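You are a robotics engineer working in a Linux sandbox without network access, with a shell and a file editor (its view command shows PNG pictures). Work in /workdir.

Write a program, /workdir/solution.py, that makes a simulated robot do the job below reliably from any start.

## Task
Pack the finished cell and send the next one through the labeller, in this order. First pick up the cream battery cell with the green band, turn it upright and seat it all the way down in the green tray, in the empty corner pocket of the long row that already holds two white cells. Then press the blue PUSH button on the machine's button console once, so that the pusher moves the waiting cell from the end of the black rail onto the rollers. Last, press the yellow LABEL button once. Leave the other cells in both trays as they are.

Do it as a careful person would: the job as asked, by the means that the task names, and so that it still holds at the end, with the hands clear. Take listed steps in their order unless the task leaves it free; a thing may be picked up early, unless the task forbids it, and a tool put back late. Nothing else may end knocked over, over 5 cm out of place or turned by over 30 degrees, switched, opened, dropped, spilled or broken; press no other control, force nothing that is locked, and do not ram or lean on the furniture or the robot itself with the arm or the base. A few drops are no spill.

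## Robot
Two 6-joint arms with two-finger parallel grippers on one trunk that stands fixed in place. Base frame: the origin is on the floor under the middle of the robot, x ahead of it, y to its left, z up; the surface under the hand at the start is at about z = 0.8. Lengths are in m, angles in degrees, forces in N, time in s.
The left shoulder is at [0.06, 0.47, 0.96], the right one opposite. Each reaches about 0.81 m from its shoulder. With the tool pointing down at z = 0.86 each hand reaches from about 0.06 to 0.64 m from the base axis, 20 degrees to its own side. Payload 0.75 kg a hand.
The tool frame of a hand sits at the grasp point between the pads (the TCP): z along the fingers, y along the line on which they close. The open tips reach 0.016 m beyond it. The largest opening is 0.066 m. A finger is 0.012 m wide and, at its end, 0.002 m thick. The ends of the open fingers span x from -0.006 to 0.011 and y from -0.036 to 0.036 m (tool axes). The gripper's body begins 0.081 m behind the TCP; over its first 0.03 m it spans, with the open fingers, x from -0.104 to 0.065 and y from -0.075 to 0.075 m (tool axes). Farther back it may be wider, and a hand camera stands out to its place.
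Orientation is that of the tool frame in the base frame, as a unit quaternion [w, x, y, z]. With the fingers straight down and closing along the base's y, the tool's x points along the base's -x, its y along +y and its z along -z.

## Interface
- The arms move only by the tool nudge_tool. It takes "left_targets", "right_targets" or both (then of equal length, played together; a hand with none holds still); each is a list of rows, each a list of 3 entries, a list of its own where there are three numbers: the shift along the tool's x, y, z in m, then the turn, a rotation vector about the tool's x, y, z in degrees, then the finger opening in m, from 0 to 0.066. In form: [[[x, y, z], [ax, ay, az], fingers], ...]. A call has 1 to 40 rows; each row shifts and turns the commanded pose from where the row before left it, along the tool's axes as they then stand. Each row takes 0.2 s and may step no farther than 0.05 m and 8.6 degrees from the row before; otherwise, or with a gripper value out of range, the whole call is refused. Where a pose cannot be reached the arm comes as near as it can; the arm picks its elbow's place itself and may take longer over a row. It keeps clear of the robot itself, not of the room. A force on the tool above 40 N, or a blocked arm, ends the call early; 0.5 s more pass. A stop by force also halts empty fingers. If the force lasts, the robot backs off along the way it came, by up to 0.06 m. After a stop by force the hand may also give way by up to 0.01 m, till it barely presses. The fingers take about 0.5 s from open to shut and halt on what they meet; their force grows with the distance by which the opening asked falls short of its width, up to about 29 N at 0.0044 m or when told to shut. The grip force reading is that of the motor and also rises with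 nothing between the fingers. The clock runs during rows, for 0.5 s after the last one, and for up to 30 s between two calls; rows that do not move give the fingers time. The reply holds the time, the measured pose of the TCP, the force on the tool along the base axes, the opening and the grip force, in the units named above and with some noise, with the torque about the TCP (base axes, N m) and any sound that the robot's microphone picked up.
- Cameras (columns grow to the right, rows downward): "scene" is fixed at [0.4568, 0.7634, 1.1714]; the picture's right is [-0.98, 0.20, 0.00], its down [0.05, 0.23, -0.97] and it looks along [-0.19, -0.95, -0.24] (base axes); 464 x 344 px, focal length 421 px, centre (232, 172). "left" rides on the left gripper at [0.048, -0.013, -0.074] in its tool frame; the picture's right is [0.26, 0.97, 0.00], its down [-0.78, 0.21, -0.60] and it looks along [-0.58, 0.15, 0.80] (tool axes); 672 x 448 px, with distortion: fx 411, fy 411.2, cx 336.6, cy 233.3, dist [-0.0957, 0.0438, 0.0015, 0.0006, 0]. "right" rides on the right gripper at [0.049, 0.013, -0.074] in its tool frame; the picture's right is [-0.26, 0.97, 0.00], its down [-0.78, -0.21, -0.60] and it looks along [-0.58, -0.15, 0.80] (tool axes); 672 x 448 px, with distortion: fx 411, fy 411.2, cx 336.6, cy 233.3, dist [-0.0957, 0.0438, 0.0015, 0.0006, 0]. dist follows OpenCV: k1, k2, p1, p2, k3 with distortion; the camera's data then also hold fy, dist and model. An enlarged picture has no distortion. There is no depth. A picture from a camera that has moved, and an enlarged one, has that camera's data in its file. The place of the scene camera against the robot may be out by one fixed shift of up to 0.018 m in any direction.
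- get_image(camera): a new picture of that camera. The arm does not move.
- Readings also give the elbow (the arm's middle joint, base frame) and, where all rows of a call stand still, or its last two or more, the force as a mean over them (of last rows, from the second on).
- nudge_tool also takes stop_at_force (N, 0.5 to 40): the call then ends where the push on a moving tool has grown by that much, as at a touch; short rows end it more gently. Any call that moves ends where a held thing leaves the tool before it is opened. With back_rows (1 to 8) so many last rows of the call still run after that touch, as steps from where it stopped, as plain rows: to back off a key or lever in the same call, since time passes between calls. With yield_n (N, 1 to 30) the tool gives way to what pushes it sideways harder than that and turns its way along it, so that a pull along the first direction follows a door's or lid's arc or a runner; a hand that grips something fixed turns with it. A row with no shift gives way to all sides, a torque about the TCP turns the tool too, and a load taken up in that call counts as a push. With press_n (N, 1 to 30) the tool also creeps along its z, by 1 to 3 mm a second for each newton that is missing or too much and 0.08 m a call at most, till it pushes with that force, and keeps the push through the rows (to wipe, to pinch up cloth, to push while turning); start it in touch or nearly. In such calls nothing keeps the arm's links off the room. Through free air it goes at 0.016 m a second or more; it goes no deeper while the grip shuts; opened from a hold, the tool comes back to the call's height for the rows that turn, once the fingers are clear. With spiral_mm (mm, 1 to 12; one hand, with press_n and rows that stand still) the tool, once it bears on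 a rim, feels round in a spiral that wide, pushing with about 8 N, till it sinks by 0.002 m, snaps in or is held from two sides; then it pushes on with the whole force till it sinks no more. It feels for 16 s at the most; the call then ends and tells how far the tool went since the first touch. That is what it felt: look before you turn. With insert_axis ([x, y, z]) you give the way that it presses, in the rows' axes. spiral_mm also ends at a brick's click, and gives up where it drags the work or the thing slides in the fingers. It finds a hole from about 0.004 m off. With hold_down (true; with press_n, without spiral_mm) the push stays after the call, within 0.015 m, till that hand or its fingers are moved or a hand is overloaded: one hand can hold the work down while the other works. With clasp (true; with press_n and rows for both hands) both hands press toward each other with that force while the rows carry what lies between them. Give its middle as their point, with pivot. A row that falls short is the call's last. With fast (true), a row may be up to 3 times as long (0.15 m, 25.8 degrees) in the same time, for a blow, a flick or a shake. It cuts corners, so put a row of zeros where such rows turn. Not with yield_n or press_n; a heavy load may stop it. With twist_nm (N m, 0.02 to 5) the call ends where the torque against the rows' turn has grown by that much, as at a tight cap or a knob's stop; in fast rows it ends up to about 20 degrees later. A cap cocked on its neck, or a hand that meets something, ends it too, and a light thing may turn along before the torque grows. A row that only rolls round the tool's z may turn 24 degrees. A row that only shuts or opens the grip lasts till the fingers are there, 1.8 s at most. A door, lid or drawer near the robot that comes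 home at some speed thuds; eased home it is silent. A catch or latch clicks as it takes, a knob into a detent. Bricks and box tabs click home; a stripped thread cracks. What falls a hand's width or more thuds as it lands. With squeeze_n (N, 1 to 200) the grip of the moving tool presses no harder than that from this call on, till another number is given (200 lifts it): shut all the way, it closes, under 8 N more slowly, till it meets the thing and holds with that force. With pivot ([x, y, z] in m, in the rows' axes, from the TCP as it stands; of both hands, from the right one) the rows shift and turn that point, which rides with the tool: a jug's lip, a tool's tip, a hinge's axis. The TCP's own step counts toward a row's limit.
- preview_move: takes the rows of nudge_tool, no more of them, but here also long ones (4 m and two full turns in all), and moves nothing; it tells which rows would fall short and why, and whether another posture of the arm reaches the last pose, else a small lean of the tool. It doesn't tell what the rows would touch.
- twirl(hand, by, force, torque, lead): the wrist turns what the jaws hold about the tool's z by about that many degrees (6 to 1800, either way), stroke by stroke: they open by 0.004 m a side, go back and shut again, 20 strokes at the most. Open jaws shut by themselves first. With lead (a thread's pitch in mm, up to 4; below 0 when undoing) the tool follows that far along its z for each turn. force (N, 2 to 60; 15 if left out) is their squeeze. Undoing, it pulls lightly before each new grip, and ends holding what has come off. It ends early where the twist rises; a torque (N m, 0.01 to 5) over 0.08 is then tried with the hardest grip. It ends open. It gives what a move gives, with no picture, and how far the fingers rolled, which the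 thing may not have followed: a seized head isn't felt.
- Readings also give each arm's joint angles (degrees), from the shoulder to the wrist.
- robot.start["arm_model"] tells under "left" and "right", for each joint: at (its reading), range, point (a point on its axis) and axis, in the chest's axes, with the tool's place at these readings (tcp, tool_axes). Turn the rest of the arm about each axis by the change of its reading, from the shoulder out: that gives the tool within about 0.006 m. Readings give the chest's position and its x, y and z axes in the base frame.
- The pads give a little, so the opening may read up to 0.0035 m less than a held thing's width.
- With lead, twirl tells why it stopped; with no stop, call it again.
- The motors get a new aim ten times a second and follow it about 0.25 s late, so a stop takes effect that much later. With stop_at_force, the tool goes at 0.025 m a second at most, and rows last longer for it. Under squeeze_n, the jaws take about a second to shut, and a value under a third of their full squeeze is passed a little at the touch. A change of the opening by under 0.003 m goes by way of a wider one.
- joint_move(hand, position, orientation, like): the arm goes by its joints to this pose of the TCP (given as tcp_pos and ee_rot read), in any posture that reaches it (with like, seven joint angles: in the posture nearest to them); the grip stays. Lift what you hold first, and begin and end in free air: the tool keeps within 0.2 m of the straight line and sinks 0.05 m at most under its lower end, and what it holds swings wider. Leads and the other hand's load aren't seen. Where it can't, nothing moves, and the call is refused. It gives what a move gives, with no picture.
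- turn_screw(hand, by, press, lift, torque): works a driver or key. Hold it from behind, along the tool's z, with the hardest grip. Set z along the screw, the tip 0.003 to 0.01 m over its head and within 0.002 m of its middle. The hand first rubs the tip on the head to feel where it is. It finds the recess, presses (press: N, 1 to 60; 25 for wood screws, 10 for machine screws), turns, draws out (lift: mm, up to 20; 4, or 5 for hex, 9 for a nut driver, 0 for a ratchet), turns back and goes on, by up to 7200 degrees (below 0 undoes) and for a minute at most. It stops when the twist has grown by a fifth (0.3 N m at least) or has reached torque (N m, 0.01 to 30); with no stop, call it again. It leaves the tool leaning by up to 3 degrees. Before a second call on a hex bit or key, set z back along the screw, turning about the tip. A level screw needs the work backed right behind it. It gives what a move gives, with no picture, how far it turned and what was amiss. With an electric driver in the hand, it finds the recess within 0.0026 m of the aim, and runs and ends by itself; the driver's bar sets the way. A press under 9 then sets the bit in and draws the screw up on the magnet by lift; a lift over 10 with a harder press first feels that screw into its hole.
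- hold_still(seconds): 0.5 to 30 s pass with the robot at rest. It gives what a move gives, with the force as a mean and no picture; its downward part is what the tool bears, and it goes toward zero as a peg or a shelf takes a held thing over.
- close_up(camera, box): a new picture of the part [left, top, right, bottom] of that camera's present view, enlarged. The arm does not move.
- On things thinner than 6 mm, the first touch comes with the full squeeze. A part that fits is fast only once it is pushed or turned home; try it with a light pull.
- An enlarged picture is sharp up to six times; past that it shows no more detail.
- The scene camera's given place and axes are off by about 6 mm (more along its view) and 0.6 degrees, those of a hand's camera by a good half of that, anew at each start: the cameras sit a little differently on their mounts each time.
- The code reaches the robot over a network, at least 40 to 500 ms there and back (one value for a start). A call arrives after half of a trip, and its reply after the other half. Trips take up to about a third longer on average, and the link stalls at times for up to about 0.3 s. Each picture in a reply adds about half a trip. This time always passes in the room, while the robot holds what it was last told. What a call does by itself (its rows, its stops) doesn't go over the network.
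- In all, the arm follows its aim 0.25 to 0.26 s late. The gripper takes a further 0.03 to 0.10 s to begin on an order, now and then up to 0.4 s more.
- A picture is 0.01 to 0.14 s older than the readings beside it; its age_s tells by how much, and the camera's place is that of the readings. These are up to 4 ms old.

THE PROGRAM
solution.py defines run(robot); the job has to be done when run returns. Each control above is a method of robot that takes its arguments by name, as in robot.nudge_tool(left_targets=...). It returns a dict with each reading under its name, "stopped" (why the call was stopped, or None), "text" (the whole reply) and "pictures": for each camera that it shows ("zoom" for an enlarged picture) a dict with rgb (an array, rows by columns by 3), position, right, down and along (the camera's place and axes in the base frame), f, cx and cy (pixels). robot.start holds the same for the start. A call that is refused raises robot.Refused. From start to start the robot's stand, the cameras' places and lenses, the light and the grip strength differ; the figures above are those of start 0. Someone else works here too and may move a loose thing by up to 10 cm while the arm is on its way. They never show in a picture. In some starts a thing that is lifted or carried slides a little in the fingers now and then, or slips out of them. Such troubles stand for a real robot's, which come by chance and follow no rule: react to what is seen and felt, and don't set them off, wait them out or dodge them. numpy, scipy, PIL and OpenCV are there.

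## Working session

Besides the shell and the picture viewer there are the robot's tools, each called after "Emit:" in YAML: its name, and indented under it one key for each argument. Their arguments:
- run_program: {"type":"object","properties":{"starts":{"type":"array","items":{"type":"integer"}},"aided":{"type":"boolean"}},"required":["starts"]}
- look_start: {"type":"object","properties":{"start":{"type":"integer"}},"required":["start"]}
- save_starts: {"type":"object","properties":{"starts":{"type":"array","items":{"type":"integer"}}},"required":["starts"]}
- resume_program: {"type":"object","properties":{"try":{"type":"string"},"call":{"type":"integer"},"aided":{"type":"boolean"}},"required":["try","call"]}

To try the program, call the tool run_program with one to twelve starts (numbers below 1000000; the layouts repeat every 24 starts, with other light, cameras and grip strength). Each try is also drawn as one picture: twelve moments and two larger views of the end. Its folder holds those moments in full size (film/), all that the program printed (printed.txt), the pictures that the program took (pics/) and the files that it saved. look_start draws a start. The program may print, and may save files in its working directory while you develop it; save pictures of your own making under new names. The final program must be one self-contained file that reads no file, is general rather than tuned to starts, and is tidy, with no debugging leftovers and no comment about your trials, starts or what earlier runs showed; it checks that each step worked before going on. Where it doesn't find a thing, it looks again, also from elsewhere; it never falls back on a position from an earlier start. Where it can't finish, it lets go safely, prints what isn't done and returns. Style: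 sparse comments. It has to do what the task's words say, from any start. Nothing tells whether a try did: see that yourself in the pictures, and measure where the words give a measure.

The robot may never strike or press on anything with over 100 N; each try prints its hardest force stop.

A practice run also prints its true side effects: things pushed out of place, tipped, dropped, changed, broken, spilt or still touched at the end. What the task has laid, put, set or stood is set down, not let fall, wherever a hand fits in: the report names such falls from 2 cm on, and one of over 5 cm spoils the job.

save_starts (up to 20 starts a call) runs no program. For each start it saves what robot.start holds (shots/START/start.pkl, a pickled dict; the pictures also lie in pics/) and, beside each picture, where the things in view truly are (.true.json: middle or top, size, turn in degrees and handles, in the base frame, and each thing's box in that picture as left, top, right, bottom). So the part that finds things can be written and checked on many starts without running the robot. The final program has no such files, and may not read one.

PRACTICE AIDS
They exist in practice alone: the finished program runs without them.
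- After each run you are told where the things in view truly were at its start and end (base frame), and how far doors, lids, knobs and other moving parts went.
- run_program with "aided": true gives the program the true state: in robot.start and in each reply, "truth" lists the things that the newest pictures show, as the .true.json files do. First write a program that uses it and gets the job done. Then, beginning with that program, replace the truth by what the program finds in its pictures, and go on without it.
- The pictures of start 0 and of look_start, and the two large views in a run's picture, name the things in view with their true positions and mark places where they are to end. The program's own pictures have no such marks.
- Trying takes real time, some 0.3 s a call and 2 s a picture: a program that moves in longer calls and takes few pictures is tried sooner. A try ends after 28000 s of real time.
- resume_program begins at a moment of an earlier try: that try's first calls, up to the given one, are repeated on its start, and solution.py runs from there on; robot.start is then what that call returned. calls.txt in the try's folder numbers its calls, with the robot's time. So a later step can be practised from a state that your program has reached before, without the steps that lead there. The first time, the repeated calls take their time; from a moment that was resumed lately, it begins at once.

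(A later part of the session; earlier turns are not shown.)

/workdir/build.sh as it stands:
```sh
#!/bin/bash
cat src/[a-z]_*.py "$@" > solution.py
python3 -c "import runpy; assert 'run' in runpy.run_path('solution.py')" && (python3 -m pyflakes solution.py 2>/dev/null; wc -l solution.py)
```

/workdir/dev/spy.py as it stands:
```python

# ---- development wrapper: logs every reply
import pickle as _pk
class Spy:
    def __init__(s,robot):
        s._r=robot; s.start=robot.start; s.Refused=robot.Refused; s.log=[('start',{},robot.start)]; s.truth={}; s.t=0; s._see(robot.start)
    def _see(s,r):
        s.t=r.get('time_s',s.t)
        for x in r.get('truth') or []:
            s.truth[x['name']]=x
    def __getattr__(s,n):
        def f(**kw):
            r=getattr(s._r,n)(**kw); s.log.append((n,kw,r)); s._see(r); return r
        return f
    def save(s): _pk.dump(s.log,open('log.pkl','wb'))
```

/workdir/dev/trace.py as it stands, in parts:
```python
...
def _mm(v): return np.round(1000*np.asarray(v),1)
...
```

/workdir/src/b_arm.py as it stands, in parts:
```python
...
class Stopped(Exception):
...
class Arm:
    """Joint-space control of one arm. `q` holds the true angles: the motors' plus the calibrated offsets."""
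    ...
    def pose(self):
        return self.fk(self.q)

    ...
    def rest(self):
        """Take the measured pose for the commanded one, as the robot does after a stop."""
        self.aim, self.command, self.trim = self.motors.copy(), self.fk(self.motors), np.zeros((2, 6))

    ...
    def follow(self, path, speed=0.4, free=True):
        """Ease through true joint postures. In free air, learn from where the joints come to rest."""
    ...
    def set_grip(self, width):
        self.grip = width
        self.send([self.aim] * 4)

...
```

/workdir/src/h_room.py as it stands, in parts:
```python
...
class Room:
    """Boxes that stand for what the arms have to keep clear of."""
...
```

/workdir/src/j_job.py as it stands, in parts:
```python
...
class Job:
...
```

Emit:
run_program:
  starts: [24,49,74,99,124,149,174,199]

```text
start 24: the program ran to its end; ended at 260 s after 90 calls; force stops 0; side effects: none; picture: runs/036_start24/film.png
truly, at the start (base frame, m): labelled cell middle [0.38, 0.195, 0.811], turned 0.0 degrees; green finished tray pocket two top [0.371, 0.067, 0.803], turned 180.0 degrees; blue push button middle [0.517, 0.031, 0.857], slid to -0.0 (shut 0.0, open 0.003); yellow label button middle [0.517, -0.009, 0.857], slid to -0.0 (shut 0.0, open 0.003); stock cell middle [0.371, -0.047, 0.838], turned -90.0 degrees; stock cell middle [0.371, -0.009, 0.838], turned -90.0 degrees; stock cell middle [0.409, -0.047, 0.838], turned -90.0 degrees; green finished tray middle [0.39, 0.01, 0.813], turned 180.0 degrees; red emergency stop middle [0.517, -0.142, 0.877], slid to 0.0 (shut 0.0, open 0.006); black reset button middle [0.517, -0.089, 0.857], slid to -0.0 (shut 0.0, open 0.003); green cycle button middle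 [0.517, -0.049, 0.857], slid to -0.0 (shut 0.0, open 0.003); white feed button middle [0.517, 0.071, 0.857], slid to -0.0 (shut 0.0, open 0.003); new cell middle [0.519, 0.191, 0.838], turned -99.0 degrees; new cell middle [0.519, 0.229, 0.838], turned 94.0 degrees; red main switch middle [0.571, -0.142, 0.862], turned to 90.0 degrees (shut 0.0, open 90.0); new cell middle [0.519, 0.153, 0.838], turned -61.0 degrees
truly, at the end (base frame, m): labelled cell middle [0.372, 0.066, 0.838], turned 31.0 degrees; green finished tray pocket two top [0.372, 0.067, 0.803], turned 180.0 degrees; blue push button middle [0.517, 0.031, 0.857], slid to -0.0 (shut 0.0, open 0.003); yellow label button middle [0.517, -0.009, 0.857], slid to -0.0 (shut 0.0, open 0.003); new cell middle [0.519, 0.267, 0.838], turned -111.0 degrees; new cell middle [0.519, 0.229, 0.838], turned 94.0 degrees; new cell middle [0.519, 0.191, 0.838], turned -99.0 degrees; cleaning brush middle [0.52, -0.37, 0.817], turned -96.0 degrees; red emergency stop middle [0.517, -0.142, 0.877], slid to 0.0 (shut 0.0, open 0.006); stock cell middle [0.371, -0.047, 0.838], turned -90.0 degrees; new cell middle [0.557, 0.267, 0.838], turned 129.0 degrees; new cell middle [0.519, 0.153, 0.838], turned -61.0 degrees; new cell middle [0.557, 0.229, 0.838], turned 46.0 degrees
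truly, parts that move: blue push button slides from 0 (shut) to 3 (open) mm: -0 at the start, -0 to 3 on the way, -0 at the end; yellow label button slides from 0 (shut) to 3 (open) mm: -0 at the start, -0 to 3 on the way, -0 at the end; red emergency stop slides from 0 (shut) to 6 (open) mm: 0 at the start, 0 to 0 on the way, 0 at the end; black reset button slides from 0 (shut) to 3 (open) mm: -0 at the start, -0 to -0 on the way, -0 at the end; green cycle button slides from 0 (shut) to 3 (open) mm: -0 at the start, -0 to -0 on the way, -0 at the end; white feed button slides from 0 (shut) to 3 (open) mm: -0 at the start, -0 to -0 on the way, -0 at the end; red main switch turns from 0 (shut) to 90 (open) degrees: 90 at the start, 90 to 90 on the way, 90 at the end; red tester probe slides from 0 (shut) to 13 (open) mm: 0 at the start, 0 to 0 on the way, 0 at the end
cpu 21 heard [(69, 'click'), (86, 'click')] {'pick': 1, 'feel_in': 1, 'lay_down': 0, 'recover': 0, 'back_away': 0, 'EXC': 0}

start 49: the program ran to its end; ended at 277 s after 91 calls; force stops 0; side effects: none; picture: runs/036_start49/film.png
truly, at the start (base frame, m): labelled cell middle [0.38, 0.145, 0.811], turned 0.0 degrees; green finished tray pocket two top [0.371, 0.017, 0.803], turned 180.0 degrees; blue push button middle [0.517, -0.019, 0.857], slid to -0.0 (shut 0.0, open 0.003); yellow label button middle [0.517, -0.059, 0.857], slid to -0.0 (shut 0.0, open 0.003); stock cell middle [0.371, -0.097, 0.838], turned -90.0 degrees; stock cell middle [0.371, -0.059, 0.838], turned -90.0 degrees; stock cell middle [0.409, -0.097, 0.838], turned -90.0 degrees; green finished tray middle [0.39, -0.04, 0.813], turned 180.0 degrees; green cycle button middle [0.517, -0.099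, 0.857], slid to -0.0 (shut 0.0, open 0.003); red emergency stop middle [0.517, -0.192, 0.877], slid to 0.0 (shut 0.0, open 0.006); black reset button middle [0.517, -0.139, 0.857], slid to -0.0 (shut 0.0, open 0.003); white feed button middle [0.517, 0.021, 0.857], slid to -0.0 (shut 0.0, open 0.003); new cell middle [0.519, 0.103, 0.838], turned -61.0 degrees; new cell middle [0.519, 0.141, 0.838], turned -99.0 degrees; new cell middle [0.519, 0.179, 0.838], turned 94.0 degrees; new cell middle [0.519, 0.217, 0.838], turned -111.0 degrees
truly, at the end (base frame, m): labelled cell middle [0.372, 0.018, 0.838], turned 123.0 degrees; green finished tray pocket two top [0.372, 0.016, 0.803], turned 180.0 degrees; blue push button middle [0.517, -0.019, 0.857], slid to -0.0 (shut 0.0, open 0.003); yellow label button middle [0.517, -0.059, 0.857], slid to -0.0 (shut 0.0, open 0.003); stock cell middle [0.371, -0.098, 0.838], turned -90.0 degrees; red emergency stop middle [0.517, -0.192, 0.877], slid to 0.0 (shut 0.0, open 0.006); stock cell middle [0.409, -0.098, 0.838], turned -90.0 degrees; stock cell middle [0.371, -0.06, 0.838], turned -90.0 degrees; new cell middle [0.519, 0.217, 0.838], turned -111.0 degrees; cleaning brush middle [0.52, -0.42, 0.817], turned -96.0 degrees; new cell middle [0.519, 0.179, 0.838], turned 94.0 degrees
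truly, parts that move: blue push button slides from 0 (shut) to 3 (open) mm: -0 at the start, -0 to 3 on the way, -0 at the end; yellow label button slides from 0 (shut) to 3 (open) mm: -0 at the start, -0 to 3 on the way, -0 at the end; green cycle button slides from 0 (shut) to 3 (open) mm: -0 at the start, -0 to -0 on the way, -0 at the end; red emergency stop slides from 0 (shut) to 6 (open) mm: 0 at the start, 0 to 0 on the way, 0 at the end; black reset button slides from 0 (shut) to 3 (open) mm: -0 at the start, -0 to -0 on the way, -0 at the end; white feed button slides from 0 (shut) to 3 (open) mm: -0 at the start, -0 to -0 on the way, -0 at the end; red main switch turns from 0 (shut) to 90 (open) degrees: 90 at the start, 90 to 90 on the way, 90 at the end
cpu 19 heard [(72, 'click'), (87, 'click')] {'pick': 1, 'feel_in': 1, 'lay_down': 0, 'recover': 0, 'back_away': 0, 'EXC': 0}

start 74: the program ran to its end; ended at 242 s after 87 calls; force stops 0; side effects: none; picture: runs/036_start74/film.png
truly, at the start (base frame, m): labelled cell middle [0.38, 0.095, 0.811], turned 0.0 degrees; green finished tray pocket two top [0.371, -0.033, 0.803], turned -180.0 degrees; blue push button middle [0.517, -0.069, 0.857], slid to -0.0 (shut 0.0, open 0.003); yellow label button middle [0.517, -0.109, 0.857], slid to -0.0 (shut 0.0, open 0.003); stock cell middle [0.371, -0.147, 0.838], turned -90.0 degrees; stock cell middle [0.371, -0.109, 0.838], turned -90.0 degrees; stock cell middle [0.409, -0.147, 0.838], turned -90.0 degrees; green finished tray middle [0.39, -0.09, 0.813], turned -180.0 degrees; red emergency stop middle [0.517, -0.242, 0.877], slid to 0.0 (shut 0.0, open 0.006); black reset button middle [0.517, -0.189, 0.857], slid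 to -0.0 (shut 0.0, open 0.003); green cycle button middle [0.517, -0.149, 0.857], slid to -0.0 (shut 0.0, open 0.003); white feed button middle [0.517, -0.029, 0.857], slid to -0.0 (shut 0.0, open 0.003); red main switch middle [0.571, -0.242, 0.862], turned to 90.0 degrees (shut 0.0, open 90.0); new cell middle [0.519, 0.091, 0.838], turned -99.0 degrees; new cell middle [0.519, 0.129, 0.838], turned 94.0 degrees; new cell middle [0.519, 0.053, 0.838], turned -61.0 degrees
truly, at the end (base frame, m): labelled cell middle [0.372, -0.031, 0.838], turned 89.0 degrees; green finished tray pocket two top [0.372, -0.033, 0.803], turned 180.0 degrees; blue push button middle [0.517, -0.069, 0.857], slid to -0.0 (shut 0.0, open 0.003); yellow label button middle [0.517, -0.109, 0.857], slid to -0.0 (shut 0.0, open 0.003); stock cell middle [0.371, -0.147, 0.838], turned -90.0 degrees; stock cell middle [0.409, -0.147, 0.838], turned -90.0 degrees; red emergency stop middle [0.517, -0.242, 0.877], slid to 0.0 (shut 0.0, open 0.006); stock cell middle [0.371, -0.109, 0.838], turned -90.0 degrees; red tester probe middle [0.522, 0.38, 0.856], slid to 0.0 (shut 0.0, open 0.013); green finished tray middle [0.39, -0.09, 0.813], turned 180.0 degrees; red main switch middle [0.571, -0.242, 0.862], turned to 90.0 degrees (shut 0.0, open 90.0)
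truly, parts that move: blue push button slides from 0 (shut) to 3 (open) mm: -0 at the start, -0 to 3 on the way, -0 at the end; yellow label button slides from 0 (shut) to 3 (open) mm: -0 at the start, -0 to 3 on the way, -0 at the end; red emergency stop slides from 0 (shut) to 6 (open) mm: 0 at the start, 0 to 0 on the way, 0 at the end; black reset button slides from 0 (shut) to 3 (open) mm: -0 at the start, -0 to -0 on the way, -0 at the end; green cycle button slides from 0 (shut) to 3 (open) mm: -0 at the start, -0 to -0 on the way, -0 at the end; white feed button slides from 0 (shut) to 3 (open) mm: -0 at the start, -0 to -0 on the way, -0 at the end; red main switch turns from 0 (shut) to 90 (open) degrees: 90 at the start, 90 to 90 on the way, 90 at the end; red tester probe slides from 0 (shut) to 13 (open) mm: 0 at the start, 0 to 0 on the way, 0 at the end
cpu 18 heard [(69, 'click'), (83, 'click')] {'pick': 1, 'feel_in': 1, 'lay_down': 0, 'recover': 0, 'back_away': 0, 'EXC': 0}

start 99: the program ran to its end; ended at 223 s after 83 calls; force stops 0; side effects: none; picture: runs/036_start99/film.png
truly, at the start (base frame, m): labelled cell middle [0.38, 0.195, 0.811], turned 0.0 degrees; green finished tray pocket two top [0.371, 0.067, 0.803], turned 180.0 degrees; blue push button middle [0.517, 0.031, 0.857], slid to -0.0 (shut 0.0, open 0.003); yellow label button middle [0.517, -0.009, 0.857], slid to -0.0 (shut 0.0, open 0.003); stock cell middle [0.371, -0.047, 0.838], turned -90.0 degrees; stock cell middle [0.371, -0.009, 0.838], turned -90.0 degrees; stock cell middle [0.409, -0.047, 0.838], turned -90.0 degrees; green finished tray middle [0.39, 0.01, 0.813], turned 180.0 degrees; new cell middle [0.519, 0.191, 0.838],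 turned -99.0 degrees; new cell middle [0.519, 0.153, 0.838], turned -61.0 degrees; new cell middle [0.519, 0.229, 0.838], turned 94.0 degrees; white feed button middle [0.517, 0.071, 0.857], slid to -0.0 (shut 0.0, open 0.003); new cell middle [0.519, 0.267, 0.838], turned -111.0 degrees; red emergency stop middle [0.517, -0.142, 0.877], slid to 0.0 (shut 0.0, open 0.006); green cycle button middle [0.517, -0.049, 0.857], slid to -0.0 (shut 0.0, open 0.003); black reset button middle [0.517, -0.089, 0.857], slid to -0.0 (shut 0.0, open 0.003)
truly, at the end (base frame, m): labelled cell middle [0.372, 0.066, 0.838], turned 31.0 degrees; green finished tray pocket two top [0.372, 0.067, 0.803], turned 180.0 degrees; blue push button middle [0.517, 0.031, 0.857], slid to -0.0 (shut 0.0, open 0.003); yellow label button middle [0.517, -0.009, 0.857], slid to -0.0 (shut 0.0, open 0.003); new cell middle [0.519, 0.267, 0.838], turned -111.0 degrees; new cell middle [0.519, 0.229, 0.838], turned 94.0 degrees; cleaning brush middle [0.52, -0.37, 0.817], turned -96.0 degrees; new cell middle [0.519, 0.191, 0.838], turned -99.0 degrees; red emergency stop middle [0.517, -0.142, 0.877], slid to 0.0 (shut 0.0, open 0.006); stock cell middle [0.372, -0.047, 0.838], turned -90.0 degrees; new cell middle [0.557, 0.267, 0.838], turned 129.0 degrees
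truly, parts that move: blue push button slides from 0 (shut) to 3 (open) mm: -0 at the start, -0 to 3 on the way, -0 at the end; yellow label button slides from 0 (shut) to 3 (open) mm: -0 at the start, -0 to 3 on the way, -0 at the end; white feed button slides from 0 (shut) to 3 (open) mm: -0 at the start, -0 to -0 on the way, -0 at the end; red emergency stop slides from 0 (shut) to 6 (open) mm: 0 at the start, 0 to 0 on the way, 0 at the end; green cycle button slides from 0 (shut) to 3 (open) mm: -0 at the start, -0 to -0 on the way, -0 at the end; black reset button slides from 0 (shut) to 3 (open) mm: -0 at the start, -0 to -0 on the way, -0 at the end; red main switch turns from 0 (shut) to 90 (open) degrees: 90 at the start, 90 to 90 on the way, 90 at the end; red tester probe slides from 0 (shut) to 13 (open) mm: 0 at the start, 0 to 0 on the way, 0 at the end
cpu 19 heard [(62, 'click'), (79, 'click')] {'pick': 1, 'feel_in': 1, 'lay_down': 0, 'recover': 0, 'back_away': 0, 'EXC': 0}

start 124: the program ran to its end; ended at 258 s after 89 calls; force stops 0; side effects: none; picture: runs/036_start124/film.png
truly, at the start (base frame, m): labelled cell middle [0.38, 0.145, 0.811], turned 0.0 degrees; green finished tray pocket two top [0.371, 0.017, 0.803], turned -180.0 degrees; blue push button middle [0.517, -0.019, 0.857], slid to -0.0 (shut 0.0, open 0.003); yellow label button middle [0.517, -0.059, 0.857], slid to -0.0 (shut 0.0, open 0.003); stock cell middle [0.371, -0.097, 0.838], turned -90.0 degrees; stock cell middle [0.371, -0.059, 0.838], turned -90.0 degrees; stock cell middle [0.409, -0.097, 0.838], turned -90.0 degrees; green finished tray middle [0.39, -0.04, 0.813], turned -180.0 degrees; red emergency stop middle [0.517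, -0.192, 0.877], slid to 0.0 (shut 0.0, open 0.006); green cycle button middle [0.517, -0.099, 0.857], slid to -0.0 (shut 0.0, open 0.003); black reset button middle [0.517, -0.139, 0.857], slid to -0.0 (shut 0.0, open 0.003); white feed button middle [0.517, 0.021, 0.857], slid to -0.0 (shut 0.0, open 0.003); new cell middle [0.519, 0.103, 0.838], turned -61.0 degrees; new cell middle [0.519, 0.141, 0.838], turned -99.0 degrees; new cell middle [0.519, 0.179, 0.838], turned 94.0 degrees; new cell middle [0.519, 0.217, 0.838], turned -110.0 degrees
truly, at the end (base frame, m): labelled cell middle [0.37, 0.016, 0.838], turned 18.0 degrees; green finished tray pocket two top [0.37, 0.018, 0.803], turned -180.0 degrees; blue push button middle [0.517, -0.019, 0.857], slid to -0.0 (shut 0.0, open 0.003); yellow label button middle [0.517, -0.059, 0.857], slid to -0.0 (shut 0.0, open 0.003); stock cell middle [0.371, -0.096, 0.838], turned -90.0 degrees; red emergency stop middle [0.517, -0.192, 0.877], slid to 0.0 (shut 0.0, open 0.006); stock cell middle [0.409, -0.096, 0.838], turned -90.0 degrees; stock cell middle [0.371, -0.058, 0.838], turned -90.0 degrees; new cell middle [0.519, 0.217, 0.838], turned -110.0 degrees; cleaning brush middle [0.52, -0.42, 0.817], turned -96.0 degrees; black reset button middle [0.517, -0.139, 0.857], slid to -0.0 (shut 0.0, open 0.003); new cell middle [0.519, 0.179, 0.838], turned 94.0 degrees
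truly, parts that move: blue push button slides from 0 (shut) to 3 (open) mm: -0 at the start, -0 to 3 on the way, -0 at the end; yellow label button slides from 0 (shut) to 3 (open) mm: -0 at the start, -0 to 3 on the way, -0 at the end; red emergency stop slides from 0 (shut) to 6 (open) mm: 0 at the start, 0 to 0 on the way, 0 at the end; green cycle button slides from 0 (shut) to 3 (open) mm: -0 at the start, -0 to -0 on the way, -0 at the end; black reset button slides from 0 (shut) to 3 (open) mm: -0 at the start, -0 to -0 on the way, -0 at the end; white feed button slides from 0 (shut) to 3 (open) mm: -0 at the start, -0 to -0 on the way, -0 at the end; red main switch turns from 0 (shut) to 90 (open) degrees: 90 at the start, 90 to 90 on the way, 90 at the end; red tester probe slides from 0 (shut) to 13 (open) mm: 0 at the start, 0 to 0 on the way, 0 at the end
cpu 19 heard [(71, 'click'), (85, 'click')] {'pick': 1, 'feel_in': 1, 'lay_down': 0, 'recover': 0, 'back_away': 0, 'EXC': 0}

start 149: the program ran to its end; ended at 222 s after 84 calls; force stops 0; side effects: none; picture: runs/036_start149/film.png
truly, at the start (base frame, m): labelled cell middle [0.38, 0.095, 0.811], turned 0.0 degrees; green finished tray pocket two top [0.371, -0.033, 0.803], turned -180.0 degrees; blue push button middle [0.517, -0.069, 0.857], slid to -0.0 (shut 0.0, open 0.003); yellow label button middle [0.517, -0.109, 0.857], slid to -0.0 (shut 0.0, open 0.003); stock cell middle [0.371, -0.147, 0.838], turned -90.0 degrees; stock cell middle [0.371, -0.109, 0.838], turned -90.0 degrees; stock cell middle [0.409, -0.147, 0.838], turned -90.0 degrees; green finished tray middle [0.39, -0.09, 0.813], turned -180.0 degrees; red emergency stop middle [0.517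, -0.242, 0.877], slid to 0.0 (shut 0.0, open 0.006); black reset button middle [0.517, -0.189, 0.857], slid to -0.0 (shut 0.0, open 0.003); green cycle button middle [0.517, -0.149, 0.857], slid to -0.0 (shut 0.0, open 0.003); new cell middle [0.519, 0.091, 0.838], turned -99.0 degrees; new cell middle [0.519, 0.053, 0.838], turned -61.0 degrees; white feed button middle [0.517, -0.029, 0.857], slid to -0.0 (shut 0.0, open 0.003); new cell middle [0.519, 0.129, 0.838], turned 94.0 degrees; red main switch middle [0.571, -0.242, 0.862], turned to 90.0 degrees (shut 0.0, open 90.0)
truly, at the end (base frame, m): labelled cell middle [0.372, -0.032, 0.838], turned 92.0 degrees; green finished tray pocket two top [0.371, -0.033, 0.803], turned 180.0 degrees; blue push button middle [0.517, -0.069, 0.857], slid to -0.0 (shut 0.0, open 0.003); yellow label button middle [0.517, -0.109, 0.857], slid to -0.0 (shut 0.0, open 0.003); stock cell middle [0.371, -0.147, 0.838], turned -90.0 degrees; stock cell middle [0.409, -0.147, 0.838], turned -90.0 degrees; red emergency stop middle [0.517, -0.242, 0.877], slid to 0.0 (shut 0.0, open 0.006); stock cell middle [0.371, -0.109, 0.838], turned -90.0 degrees; red tester probe middle [0.522, 0.38, 0.856], slid to 0.0 (shut 0.0, open 0.013); green finished tray middle [0.39, -0.09, 0.813], turned 180.0 degrees; green cycle button middle [0.517, -0.149, 0.857], slid to -0.0 (shut 0.0, open 0.003); red main switch middle [0.571, -0.242, 0.862], turned to 90.0 degrees (shut 0.0, open 90.0); cleaning brush middle [0.52, -0.47, 0.817], turned -96.0 degrees
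truly, parts that move: blue push button slides from 0 (shut) to 3 (open) mm: -0 at the start, -0 to 3 on the way, -0 at the end; yellow label button slides from 0 (shut) to 3 (open) mm: -0 at the start, -0 to 3 on the way, -0 at the end; red emergency stop slides from 0 (shut) to 6 (open) mm: 0 at the start, 0 to 0 on the way, 0 at the end; black reset button slides from 0 (shut) to 3 (open) mm: -0 at the start, -0 to -0 on the way, -0 at the end; green cycle button slides from 0 (shut) to 3 (open) mm: -0 at the start, -0 to -0 on the way, -0 at the end; white feed button slides from 0 (shut) to 3 (open) mm: -0 at the start, -0 to -0 on the way, -0 at the end; red main switch turns from 0 (shut) to 90 (open) degrees: 90 at the start, 90 to 90 on the way, 90 at the end; red tester probe slides from 0 (shut) to 13 (open) mm: 0 at the start, 0 to 0 on the way, 0 at the end
cpu 19 heard [(64, 'click'), (80, 'click')] {'pick': 1, 'feel_in': 1, 'lay_down': 0, 'recover': 0, 'back_away': 0, 'EXC': 0}

start 174: the program ran to its end; ended at 247 s after 88 calls; force stops 0; side effects: none; picture: runs/036_start174/film.png
truly, at the start (base frame, m): labelled cell middle [0.38, 0.195, 0.811], turned 0.0 degrees; green finished tray pocket two top [0.371, 0.067, 0.803], turned -180.0 degrees; blue push button middle [0.517, 0.031, 0.857], slid to -0.0 (shut 0.0, open 0.003); yellow label button middle [0.517, -0.009, 0.857], slid to -0.0 (shut 0.0, open 0.003); stock cell middle [0.371, -0.047, 0.838], turned -90.0 degrees; stock cell middle [0.371, -0.009, 0.838], turned -90.0 degrees; stock cell middle [0.409, -0.047, 0.838], turned -90.0 degrees; green finished tray middle [0.39, 0.01, 0.813], turned -180.0 degrees; red emergency stop middle [0.517,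 -0.142, 0.877], slid to 0.0 (shut 0.0, open 0.006); green cycle button middle [0.517, -0.049, 0.857], slid to -0.0 (shut 0.0, open 0.003); black reset button middle [0.517, -0.089, 0.857], slid to -0.0 (shut 0.0, open 0.003); white feed button middle [0.517, 0.071, 0.857], slid to -0.0 (shut 0.0, open 0.003); new cell middle [0.519, 0.153, 0.838], turned -61.0 degrees; new cell middle [0.519, 0.191, 0.838], turned -99.0 degrees; new cell middle [0.519, 0.229, 0.838], turned 94.0 degrees; red main switch middle [0.571, -0.142, 0.862], turned to 90.0 degrees (shut 0.0, open 90.0)
truly, at the end (base frame, m): labelled cell middle [0.372, 0.067, 0.838], turned 31.0 degrees; green finished tray pocket two top [0.371, 0.067, 0.803], turned -180.0 degrees; blue push button middle [0.517, 0.031, 0.857], slid to -0.0 (shut 0.0, open 0.003); yellow label button middle [0.517, -0.009, 0.857], slid to -0.0 (shut 0.0, open 0.003); new cell middle [0.519, 0.267, 0.838], turned -110.0 degrees; new cell middle [0.519, 0.229, 0.838], turned 94.0 degrees; cleaning brush middle [0.52, -0.37, 0.817], turned -96.0 degrees; new cell middle [0.519, 0.191, 0.838], turned -99.0 degrees; red emergency stop middle [0.517, -0.142, 0.877], slid to 0.0 (shut 0.0, open 0.006); stock cell middle [0.371, -0.047, 0.838], turned -90.0 degrees; new cell middle [0.557, 0.267, 0.838], turned 129.0 degrees; new cell middle [0.519, 0.153, 0.838], turned -61.0 degrees
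truly, parts that move: blue push button slides from 0 (shut) to 3 (open) mm: -0 at the start, -0 to 3 on the way, -0 at the end; yellow label button slides from 0 (shut) to 3 (open) mm: -0 at the start, -0 to 3 on the way, -0 at the end; red emergency stop slides from 0 (shut) to 6 (open) mm: 0 at the start, 0 to 0 on the way, 0 at the end; green cycle button slides from 0 (shut) to 3 (open) mm: -0 at the start, -0 to -0 on the way, -0 at the end; black reset button slides from 0 (shut) to 3 (open) mm: -0 at the start, -0 to -0 on the way, -0 at the end; white feed button slides from 0 (shut) to 3 (open) mm: -0 at the start, -0 to -0 on the way, -0 at the end; red main switch turns from 0 (shut) to 90 (open) degrees: 90 at the start, 90 to 90 on the way, 90 at the end; red tester probe slides from 0 (shut) to 13 (open) mm: 0 at the start, 0 to 0 on the way, 0 at the end
cpu 19 heard [(68, 'click'), (84, 'click')] {'pick': 1, 'feel_in': 1, 'lay_down': 0, 'recover': 0, 'back_away': 0, 'EXC': 0}

start 199: the program ran to its end; ended at 227 s after 84 calls; force stops 0; side effects: none; picture: runs/036_start199/film.png
truly, at the start (base frame, m): labelled cell middle [0.38, 0.145, 0.811], turned 0.0 degrees; green finished tray pocket two top [0.371, 0.017, 0.803], turned -180.0 degrees; blue push button middle [0.517, -0.019, 0.857], slid to -0.0 (shut 0.0, open 0.003); yellow label button middle [0.517, -0.059, 0.857], slid to -0.0 (shut 0.0, open 0.003); stock cell middle [0.371, -0.097, 0.838], turned -90.0 degrees; stock cell middle [0.371, -0.059, 0.838], turned -90.0 degrees; stock cell middle [0.409, -0.097, 0.838], turned -90.0 degrees; green finished tray middle [0.39, -0.04, 0.813], turned -180.0 degrees; red emergency stop middle [0.517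, -0.192, 0.877], slid to 0.0 (shut 0.0, open 0.006); green cycle button middle [0.517, -0.099, 0.857], slid to -0.0 (shut 0.0, open 0.003); black reset button middle [0.517, -0.139, 0.857], slid to -0.0 (shut 0.0, open 0.003); white feed button middle [0.517, 0.021, 0.857], slid to -0.0 (shut 0.0, open 0.003); new cell middle [0.519, 0.103, 0.838], turned -61.0 degrees; new cell middle [0.519, 0.141, 0.838], turned -99.0 degrees; new cell middle [0.519, 0.179, 0.838], turned 94.0 degrees; new cell middle [0.519, 0.217, 0.838], turned -110.0 degrees
truly, at the end (base frame, m): labelled cell middle [0.372, 0.016, 0.838], turned 21.0 degrees; green finished tray pocket two top [0.371, 0.017, 0.803], turned 180.0 degrees; blue push button middle [0.517, -0.019, 0.857], slid to -0.0 (shut 0.0, open 0.003); yellow label button middle [0.517, -0.059, 0.857], slid to -0.0 (shut 0.0, open 0.003); stock cell middle [0.371, -0.097, 0.838], turned -90.0 degrees; red emergency stop middle [0.517, -0.192, 0.877], slid to 0.0 (shut 0.0, open 0.006); stock cell middle [0.409, -0.097, 0.838], turned -90.0 degrees; stock cell middle [0.371, -0.059, 0.838], turned -90.0 degrees; cleaning brush middle [0.52, -0.42, 0.817], turned -96.0 degrees; new cell middle [0.519, 0.217, 0.838], turned -110.0 degrees; black reset button middle [0.517, -0.139, 0.857], slid to -0.0 (shut 0.0, open 0.003); new cell middle [0.519, 0.179, 0.838], turned 94.0 degrees
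truly, parts that move: blue push button slides from 0 (shut) to 3 (open) mm: -0 at the start, -0 to 3 on the way, -0 at the end; yellow label button slides from 0 (shut) to 3 (open) mm: -0 at the start, -0 to 3 on the way, -0 at the end; red emergency stop slides from 0 (shut) to 6 (open) mm: 0 at the start, 0 to 0 on the way, 0 at the end; green cycle button slides from 0 (shut) to 3 (open) mm: -0 at the start, -0 to -0 on the way, -0 at the end; black reset button slides from 0 (shut) to 3 (open) mm: -0 at the start, -0 to -0 on the way, -0 at the end; white feed button slides from 0 (shut) to 3 (open) mm: -0 at the start, -0 to -0 on the way, -0 at the end; red main switch turns from 0 (shut) to 90 (open) degrees: 90 at the start, 90 to 90 on the way, 90 at the end; red tester probe slides from 0 (shut) to 13 (open) mm: 0 at the start, 0 to 0 on the way, 0 at the end
cpu 19 heard [(64, 'click'), (80, 'click')] {'pick': 1, 'feel_in': 1, 'lay_down': 0, 'recover': 0, 'back_away': 0, 'EXC': 0}
```

```bash
cd /workdir; for d in runs/036_*; do echo $d; grep -E ' (gauge|note_cell) ' $d/trace.txt | cut -c1-70 | grep -v False | tail -8; done; cat dev/tr.sh
```

```text
runs/036_start124
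26 t110 note_cell True [381.6 144.3 811.2] 90 -0.02 
29 t116 note_cell True [381.7 143.2 811.8] 90 -0.01 
31 t120 note_cell True [381.6 142.9 812.3] 90 -0.01 
35 t128 gauge  [-40.1  -0.7  37.4] [46.8  0.8]
38 t140 gauge  [-40.1  -0.6  37.8] [46.7  0.7]
40 t144 gauge  [-40.1  -0.7  37.8] [46.7  0.7]
52 t167 gauge  [-39.4   1.1  38.9] [46.1 -0.7]
56 t178 note_cell True [370.6  13.5 837.5] 130 1.0 
runs/036_start149
22 t87 note_cell True [378.5  94.2 811.2] 90 0.0 
25 t102 note_cell True [376.4  95.3 810.3] 90 -0.02 
27 t105 note_cell True [376.6  94.9 810.9] 90 -0.02 
29 t108 note_cell True [377.2  94.3 811.4] 90 -0.01 
33 t114 gauge  [-39.9   0.7  37.6] [47.1 -0.9]
36 t127 gauge  [-39.7   1.   37.5] [47.1 -1.1]
49 t148 gauge  [-38.4   0.6  39.1] [46.  -0.7]
53 t158 note_cell True [369.6 -32.8 837.6] -171 1.0 
runs/036_start174
25 t107 note_cell True [376.6 198.3 810.7] 90 -0.01 
28 t113 note_cell True [376.6 198.5 810.2] 90 -0.01 
30 t117 note_cell True [376.3 198.3 809.9] 90 -0.01 
34 t124 gauge  [-38.6   0.4  38.3] [47.  -0.5]
37 t136 gauge  [-38.6   0.3  38.6] [46.9 -0.4]
39 t140 gauge  [-38.6   0.3  38.6] [46.9 -0.3]
51 t162 gauge  [-38.5   0.8  38.6] [46.9 -0.7]
55 t172 note_cell True [368.4  69.5 836.8] 119 1.0 
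runs/036_start199
21 t86 note_cell True [381.2 143.9 811.1] 89 0.0 
24 t102 note_cell True [379.3 144.5 809.5] 89 -0.01 
26 t106 note_cell True [379.7 143.7 810. ] 89 -0.01 
29 t110 note_cell True [379.8 143.5 810.2] 89 -0.0 
33 t116 gauge  [-39.8   0.5  39. ] [47.  -0.7]
36 t128 gauge  [-40.    0.4  39.2] [47.1 -0.4]
46 t146 gauge  [-40.    1.1  39.1] [47.1 -1.1]
50 t154 note_cell True [370.3  15.  836.6] 104 1.0 
runs/036_start24
27 t114 note_cell True [372.2 201.2 808.1] 91 -0.01 
29 t118 note_cell True [372.3 201.2 808.2] 91 -0.01 
33 t126 gauge  [-39.3   0.3  37.9] [47.2 -0.2]
36 t140 gauge  [-39.4   0.3  38.2] [47.1 -0.2]
38 t143 gauge  [-39.3   0.2  38.1] [47.2 -0.1]
40 t147 gauge  [-39.5   0.2  38.1] [47.2 -0.1]
53 t172 gauge  [-38.3   2.2  39.7] [46.2 -1.8]
57 t182 note_cell True [365.9  69.8 836.3] 99 1.0 
runs/036_start49
26 t114 note_cell True [384.7 146.2 810.8] 90 -0.01 
31 t124 note_cell True [384.9 146.3 811.6] 90 -0.01 
34 t130 note_cell True [385.2 146.  811.8] 90 -0.01 
38 t138 gauge  [-41.4   1.7  38.4] [46.8 -2. ]
41 t152 gauge  [-41.6   0.9  38.7] [46.9 -1.3]
43 t156 gauge  [-41.6   1.2  38.7] [46.8 -1.5]
56 t185 gauge  [-39.6   0.1  41.1] [45.2 -0.4]
60 t197 note_cell True [377.   17.4 837.1] -133 1.0 
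runs/036_start74
23 t92 note_cell True [378.4  95.4 811. ] 90 0.0 
26 t107 note_cell True [378.   93.7 811.3] 90 -0.0 
29 t113 note_cell True [378.3  94.6 811. ] 90 -0.01 
32 t118 note_cell True [378.3  94.6 811.4] 90 -0.01 
36 t124 gauge  [-39.9  -0.6  36.9] [47.1  0.6]
39 t138 gauge  [-39.5  -0.4  36.7] [47.   0.5]
53 t164 gauge  [-37.7   0.2  39. ] [45.6 -0. ]
57 t173 note_cell True [370.3 -32.1 837.3] -174 1.0 
runs/036_start99
22 t86 note_cell True [380.5 197.5 811.1] 90 0.0 
25 t102 note_cell True [379.9 198.9 809.8] 90 -0.01 
27 t106 note_cell True [380.1 198.1 809.9] 90 -0.01 
29 t109 note_cell True [380.  198.1 810.7] 90 -0.01 
33 t115 gauge  [-40.3  -1.   38.1] [46.8  1.2]
36 t127 gauge  [-42.   -0.   39.9] [46.7  0.2]
46 t145 gauge  [-41.4   1.8  40.9] [46.1 -1.3]
50 t154 note_cell True [372.7  68.1 836.3] 78 1.0 
#!/bin/bash
grep -vE "${3:-note_con}" runs/$1/trace.txt | awk '/ step_down /{printf "%s ", substr($0,index($0,"["));next}{print ""; print}' | grep -v '^$' | sed 's/  */ /g' | cut -c1-300 | sed -n "${2:-1,60}p"
```

View /workdir/runs/036_start124/film.png

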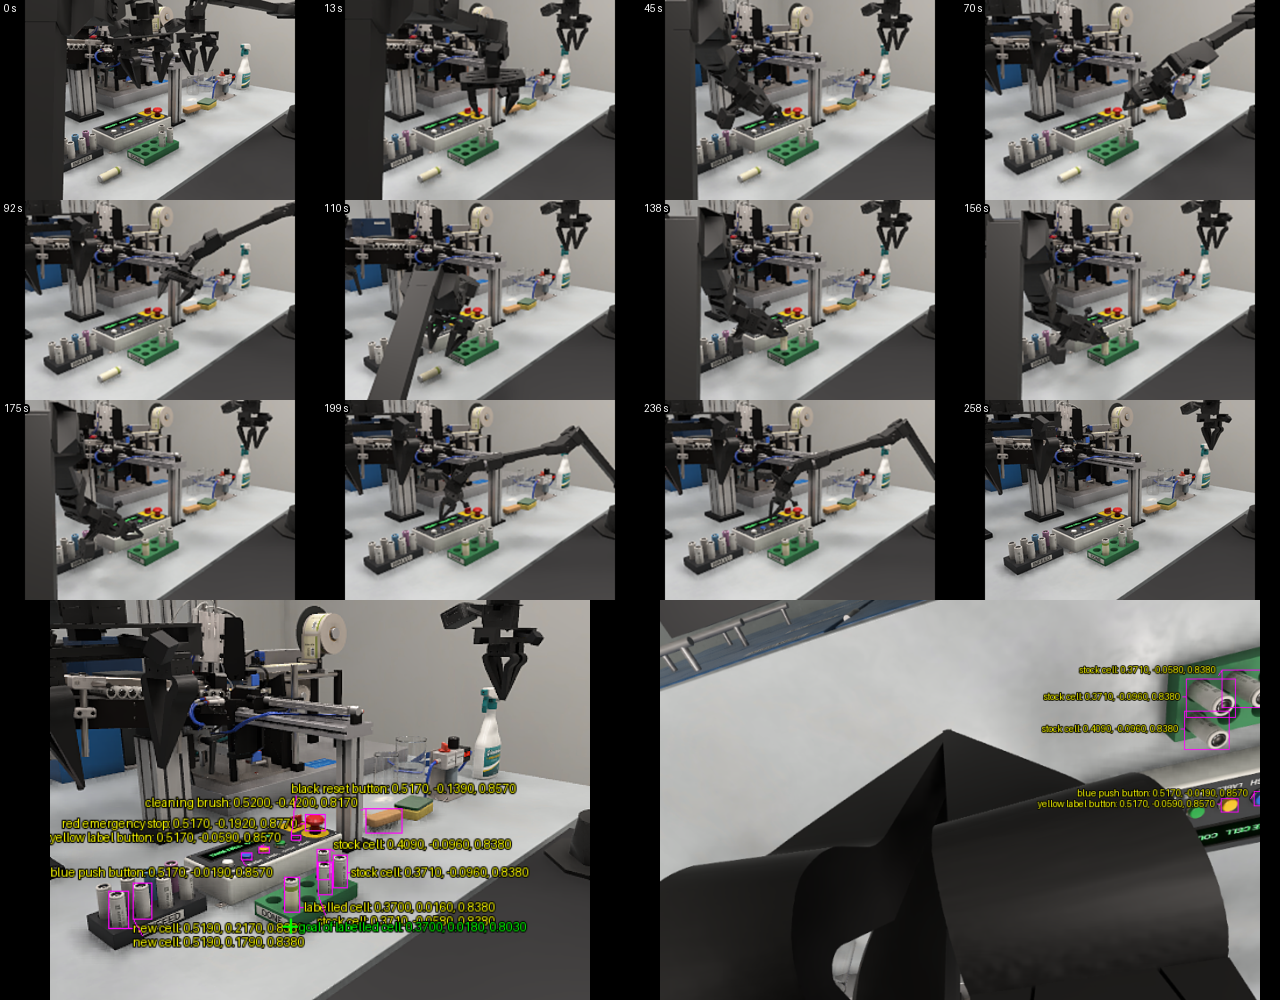

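```bash
cd /workdir && cat > dev/t1.py <<'E'

# ---- simulated slip: the grip opens once, somewhere on the carry
_run1=_run
def _run(r):
    rng=np.random.default_rng(int(abs(r.start['left_tcp_pos'][0]*1e4+r.start['right_force'][0]*1e3+r.start['left_force'][1]*777)))
    share=rng.uniform(0.1,1.0); state={'n':0}
    carry=Room.carry; follow=Arm.follow
    def carry2(self,*a):
        p=carry(self,*a); state['path']=p; return p
    def follow2(self,path,*a,**k):
        if path is state.get('path') and state['n']<1:
            state['n']+=1
            follow(self,path[:max(2,int(round(share*len(path))))],*a,**k)
            self.set_grip(0.028); self.set_grip(0.0); self.rest()
            print('DROP at share %.2f'%share,_mm(self.pose[:3,3]),'width',self.width)
            raise Stopped('slipped')
        return follow(self,path,*a,**k)
    Room.carry=carry2; Arm.follow=follow2
    def nopress(self,b): pass
    Job.press=nopress
    _run1(r)
E
./build.sh dev/spy.py dev/trace.py dev/t1.py
```

```text
1448 solution.py
```

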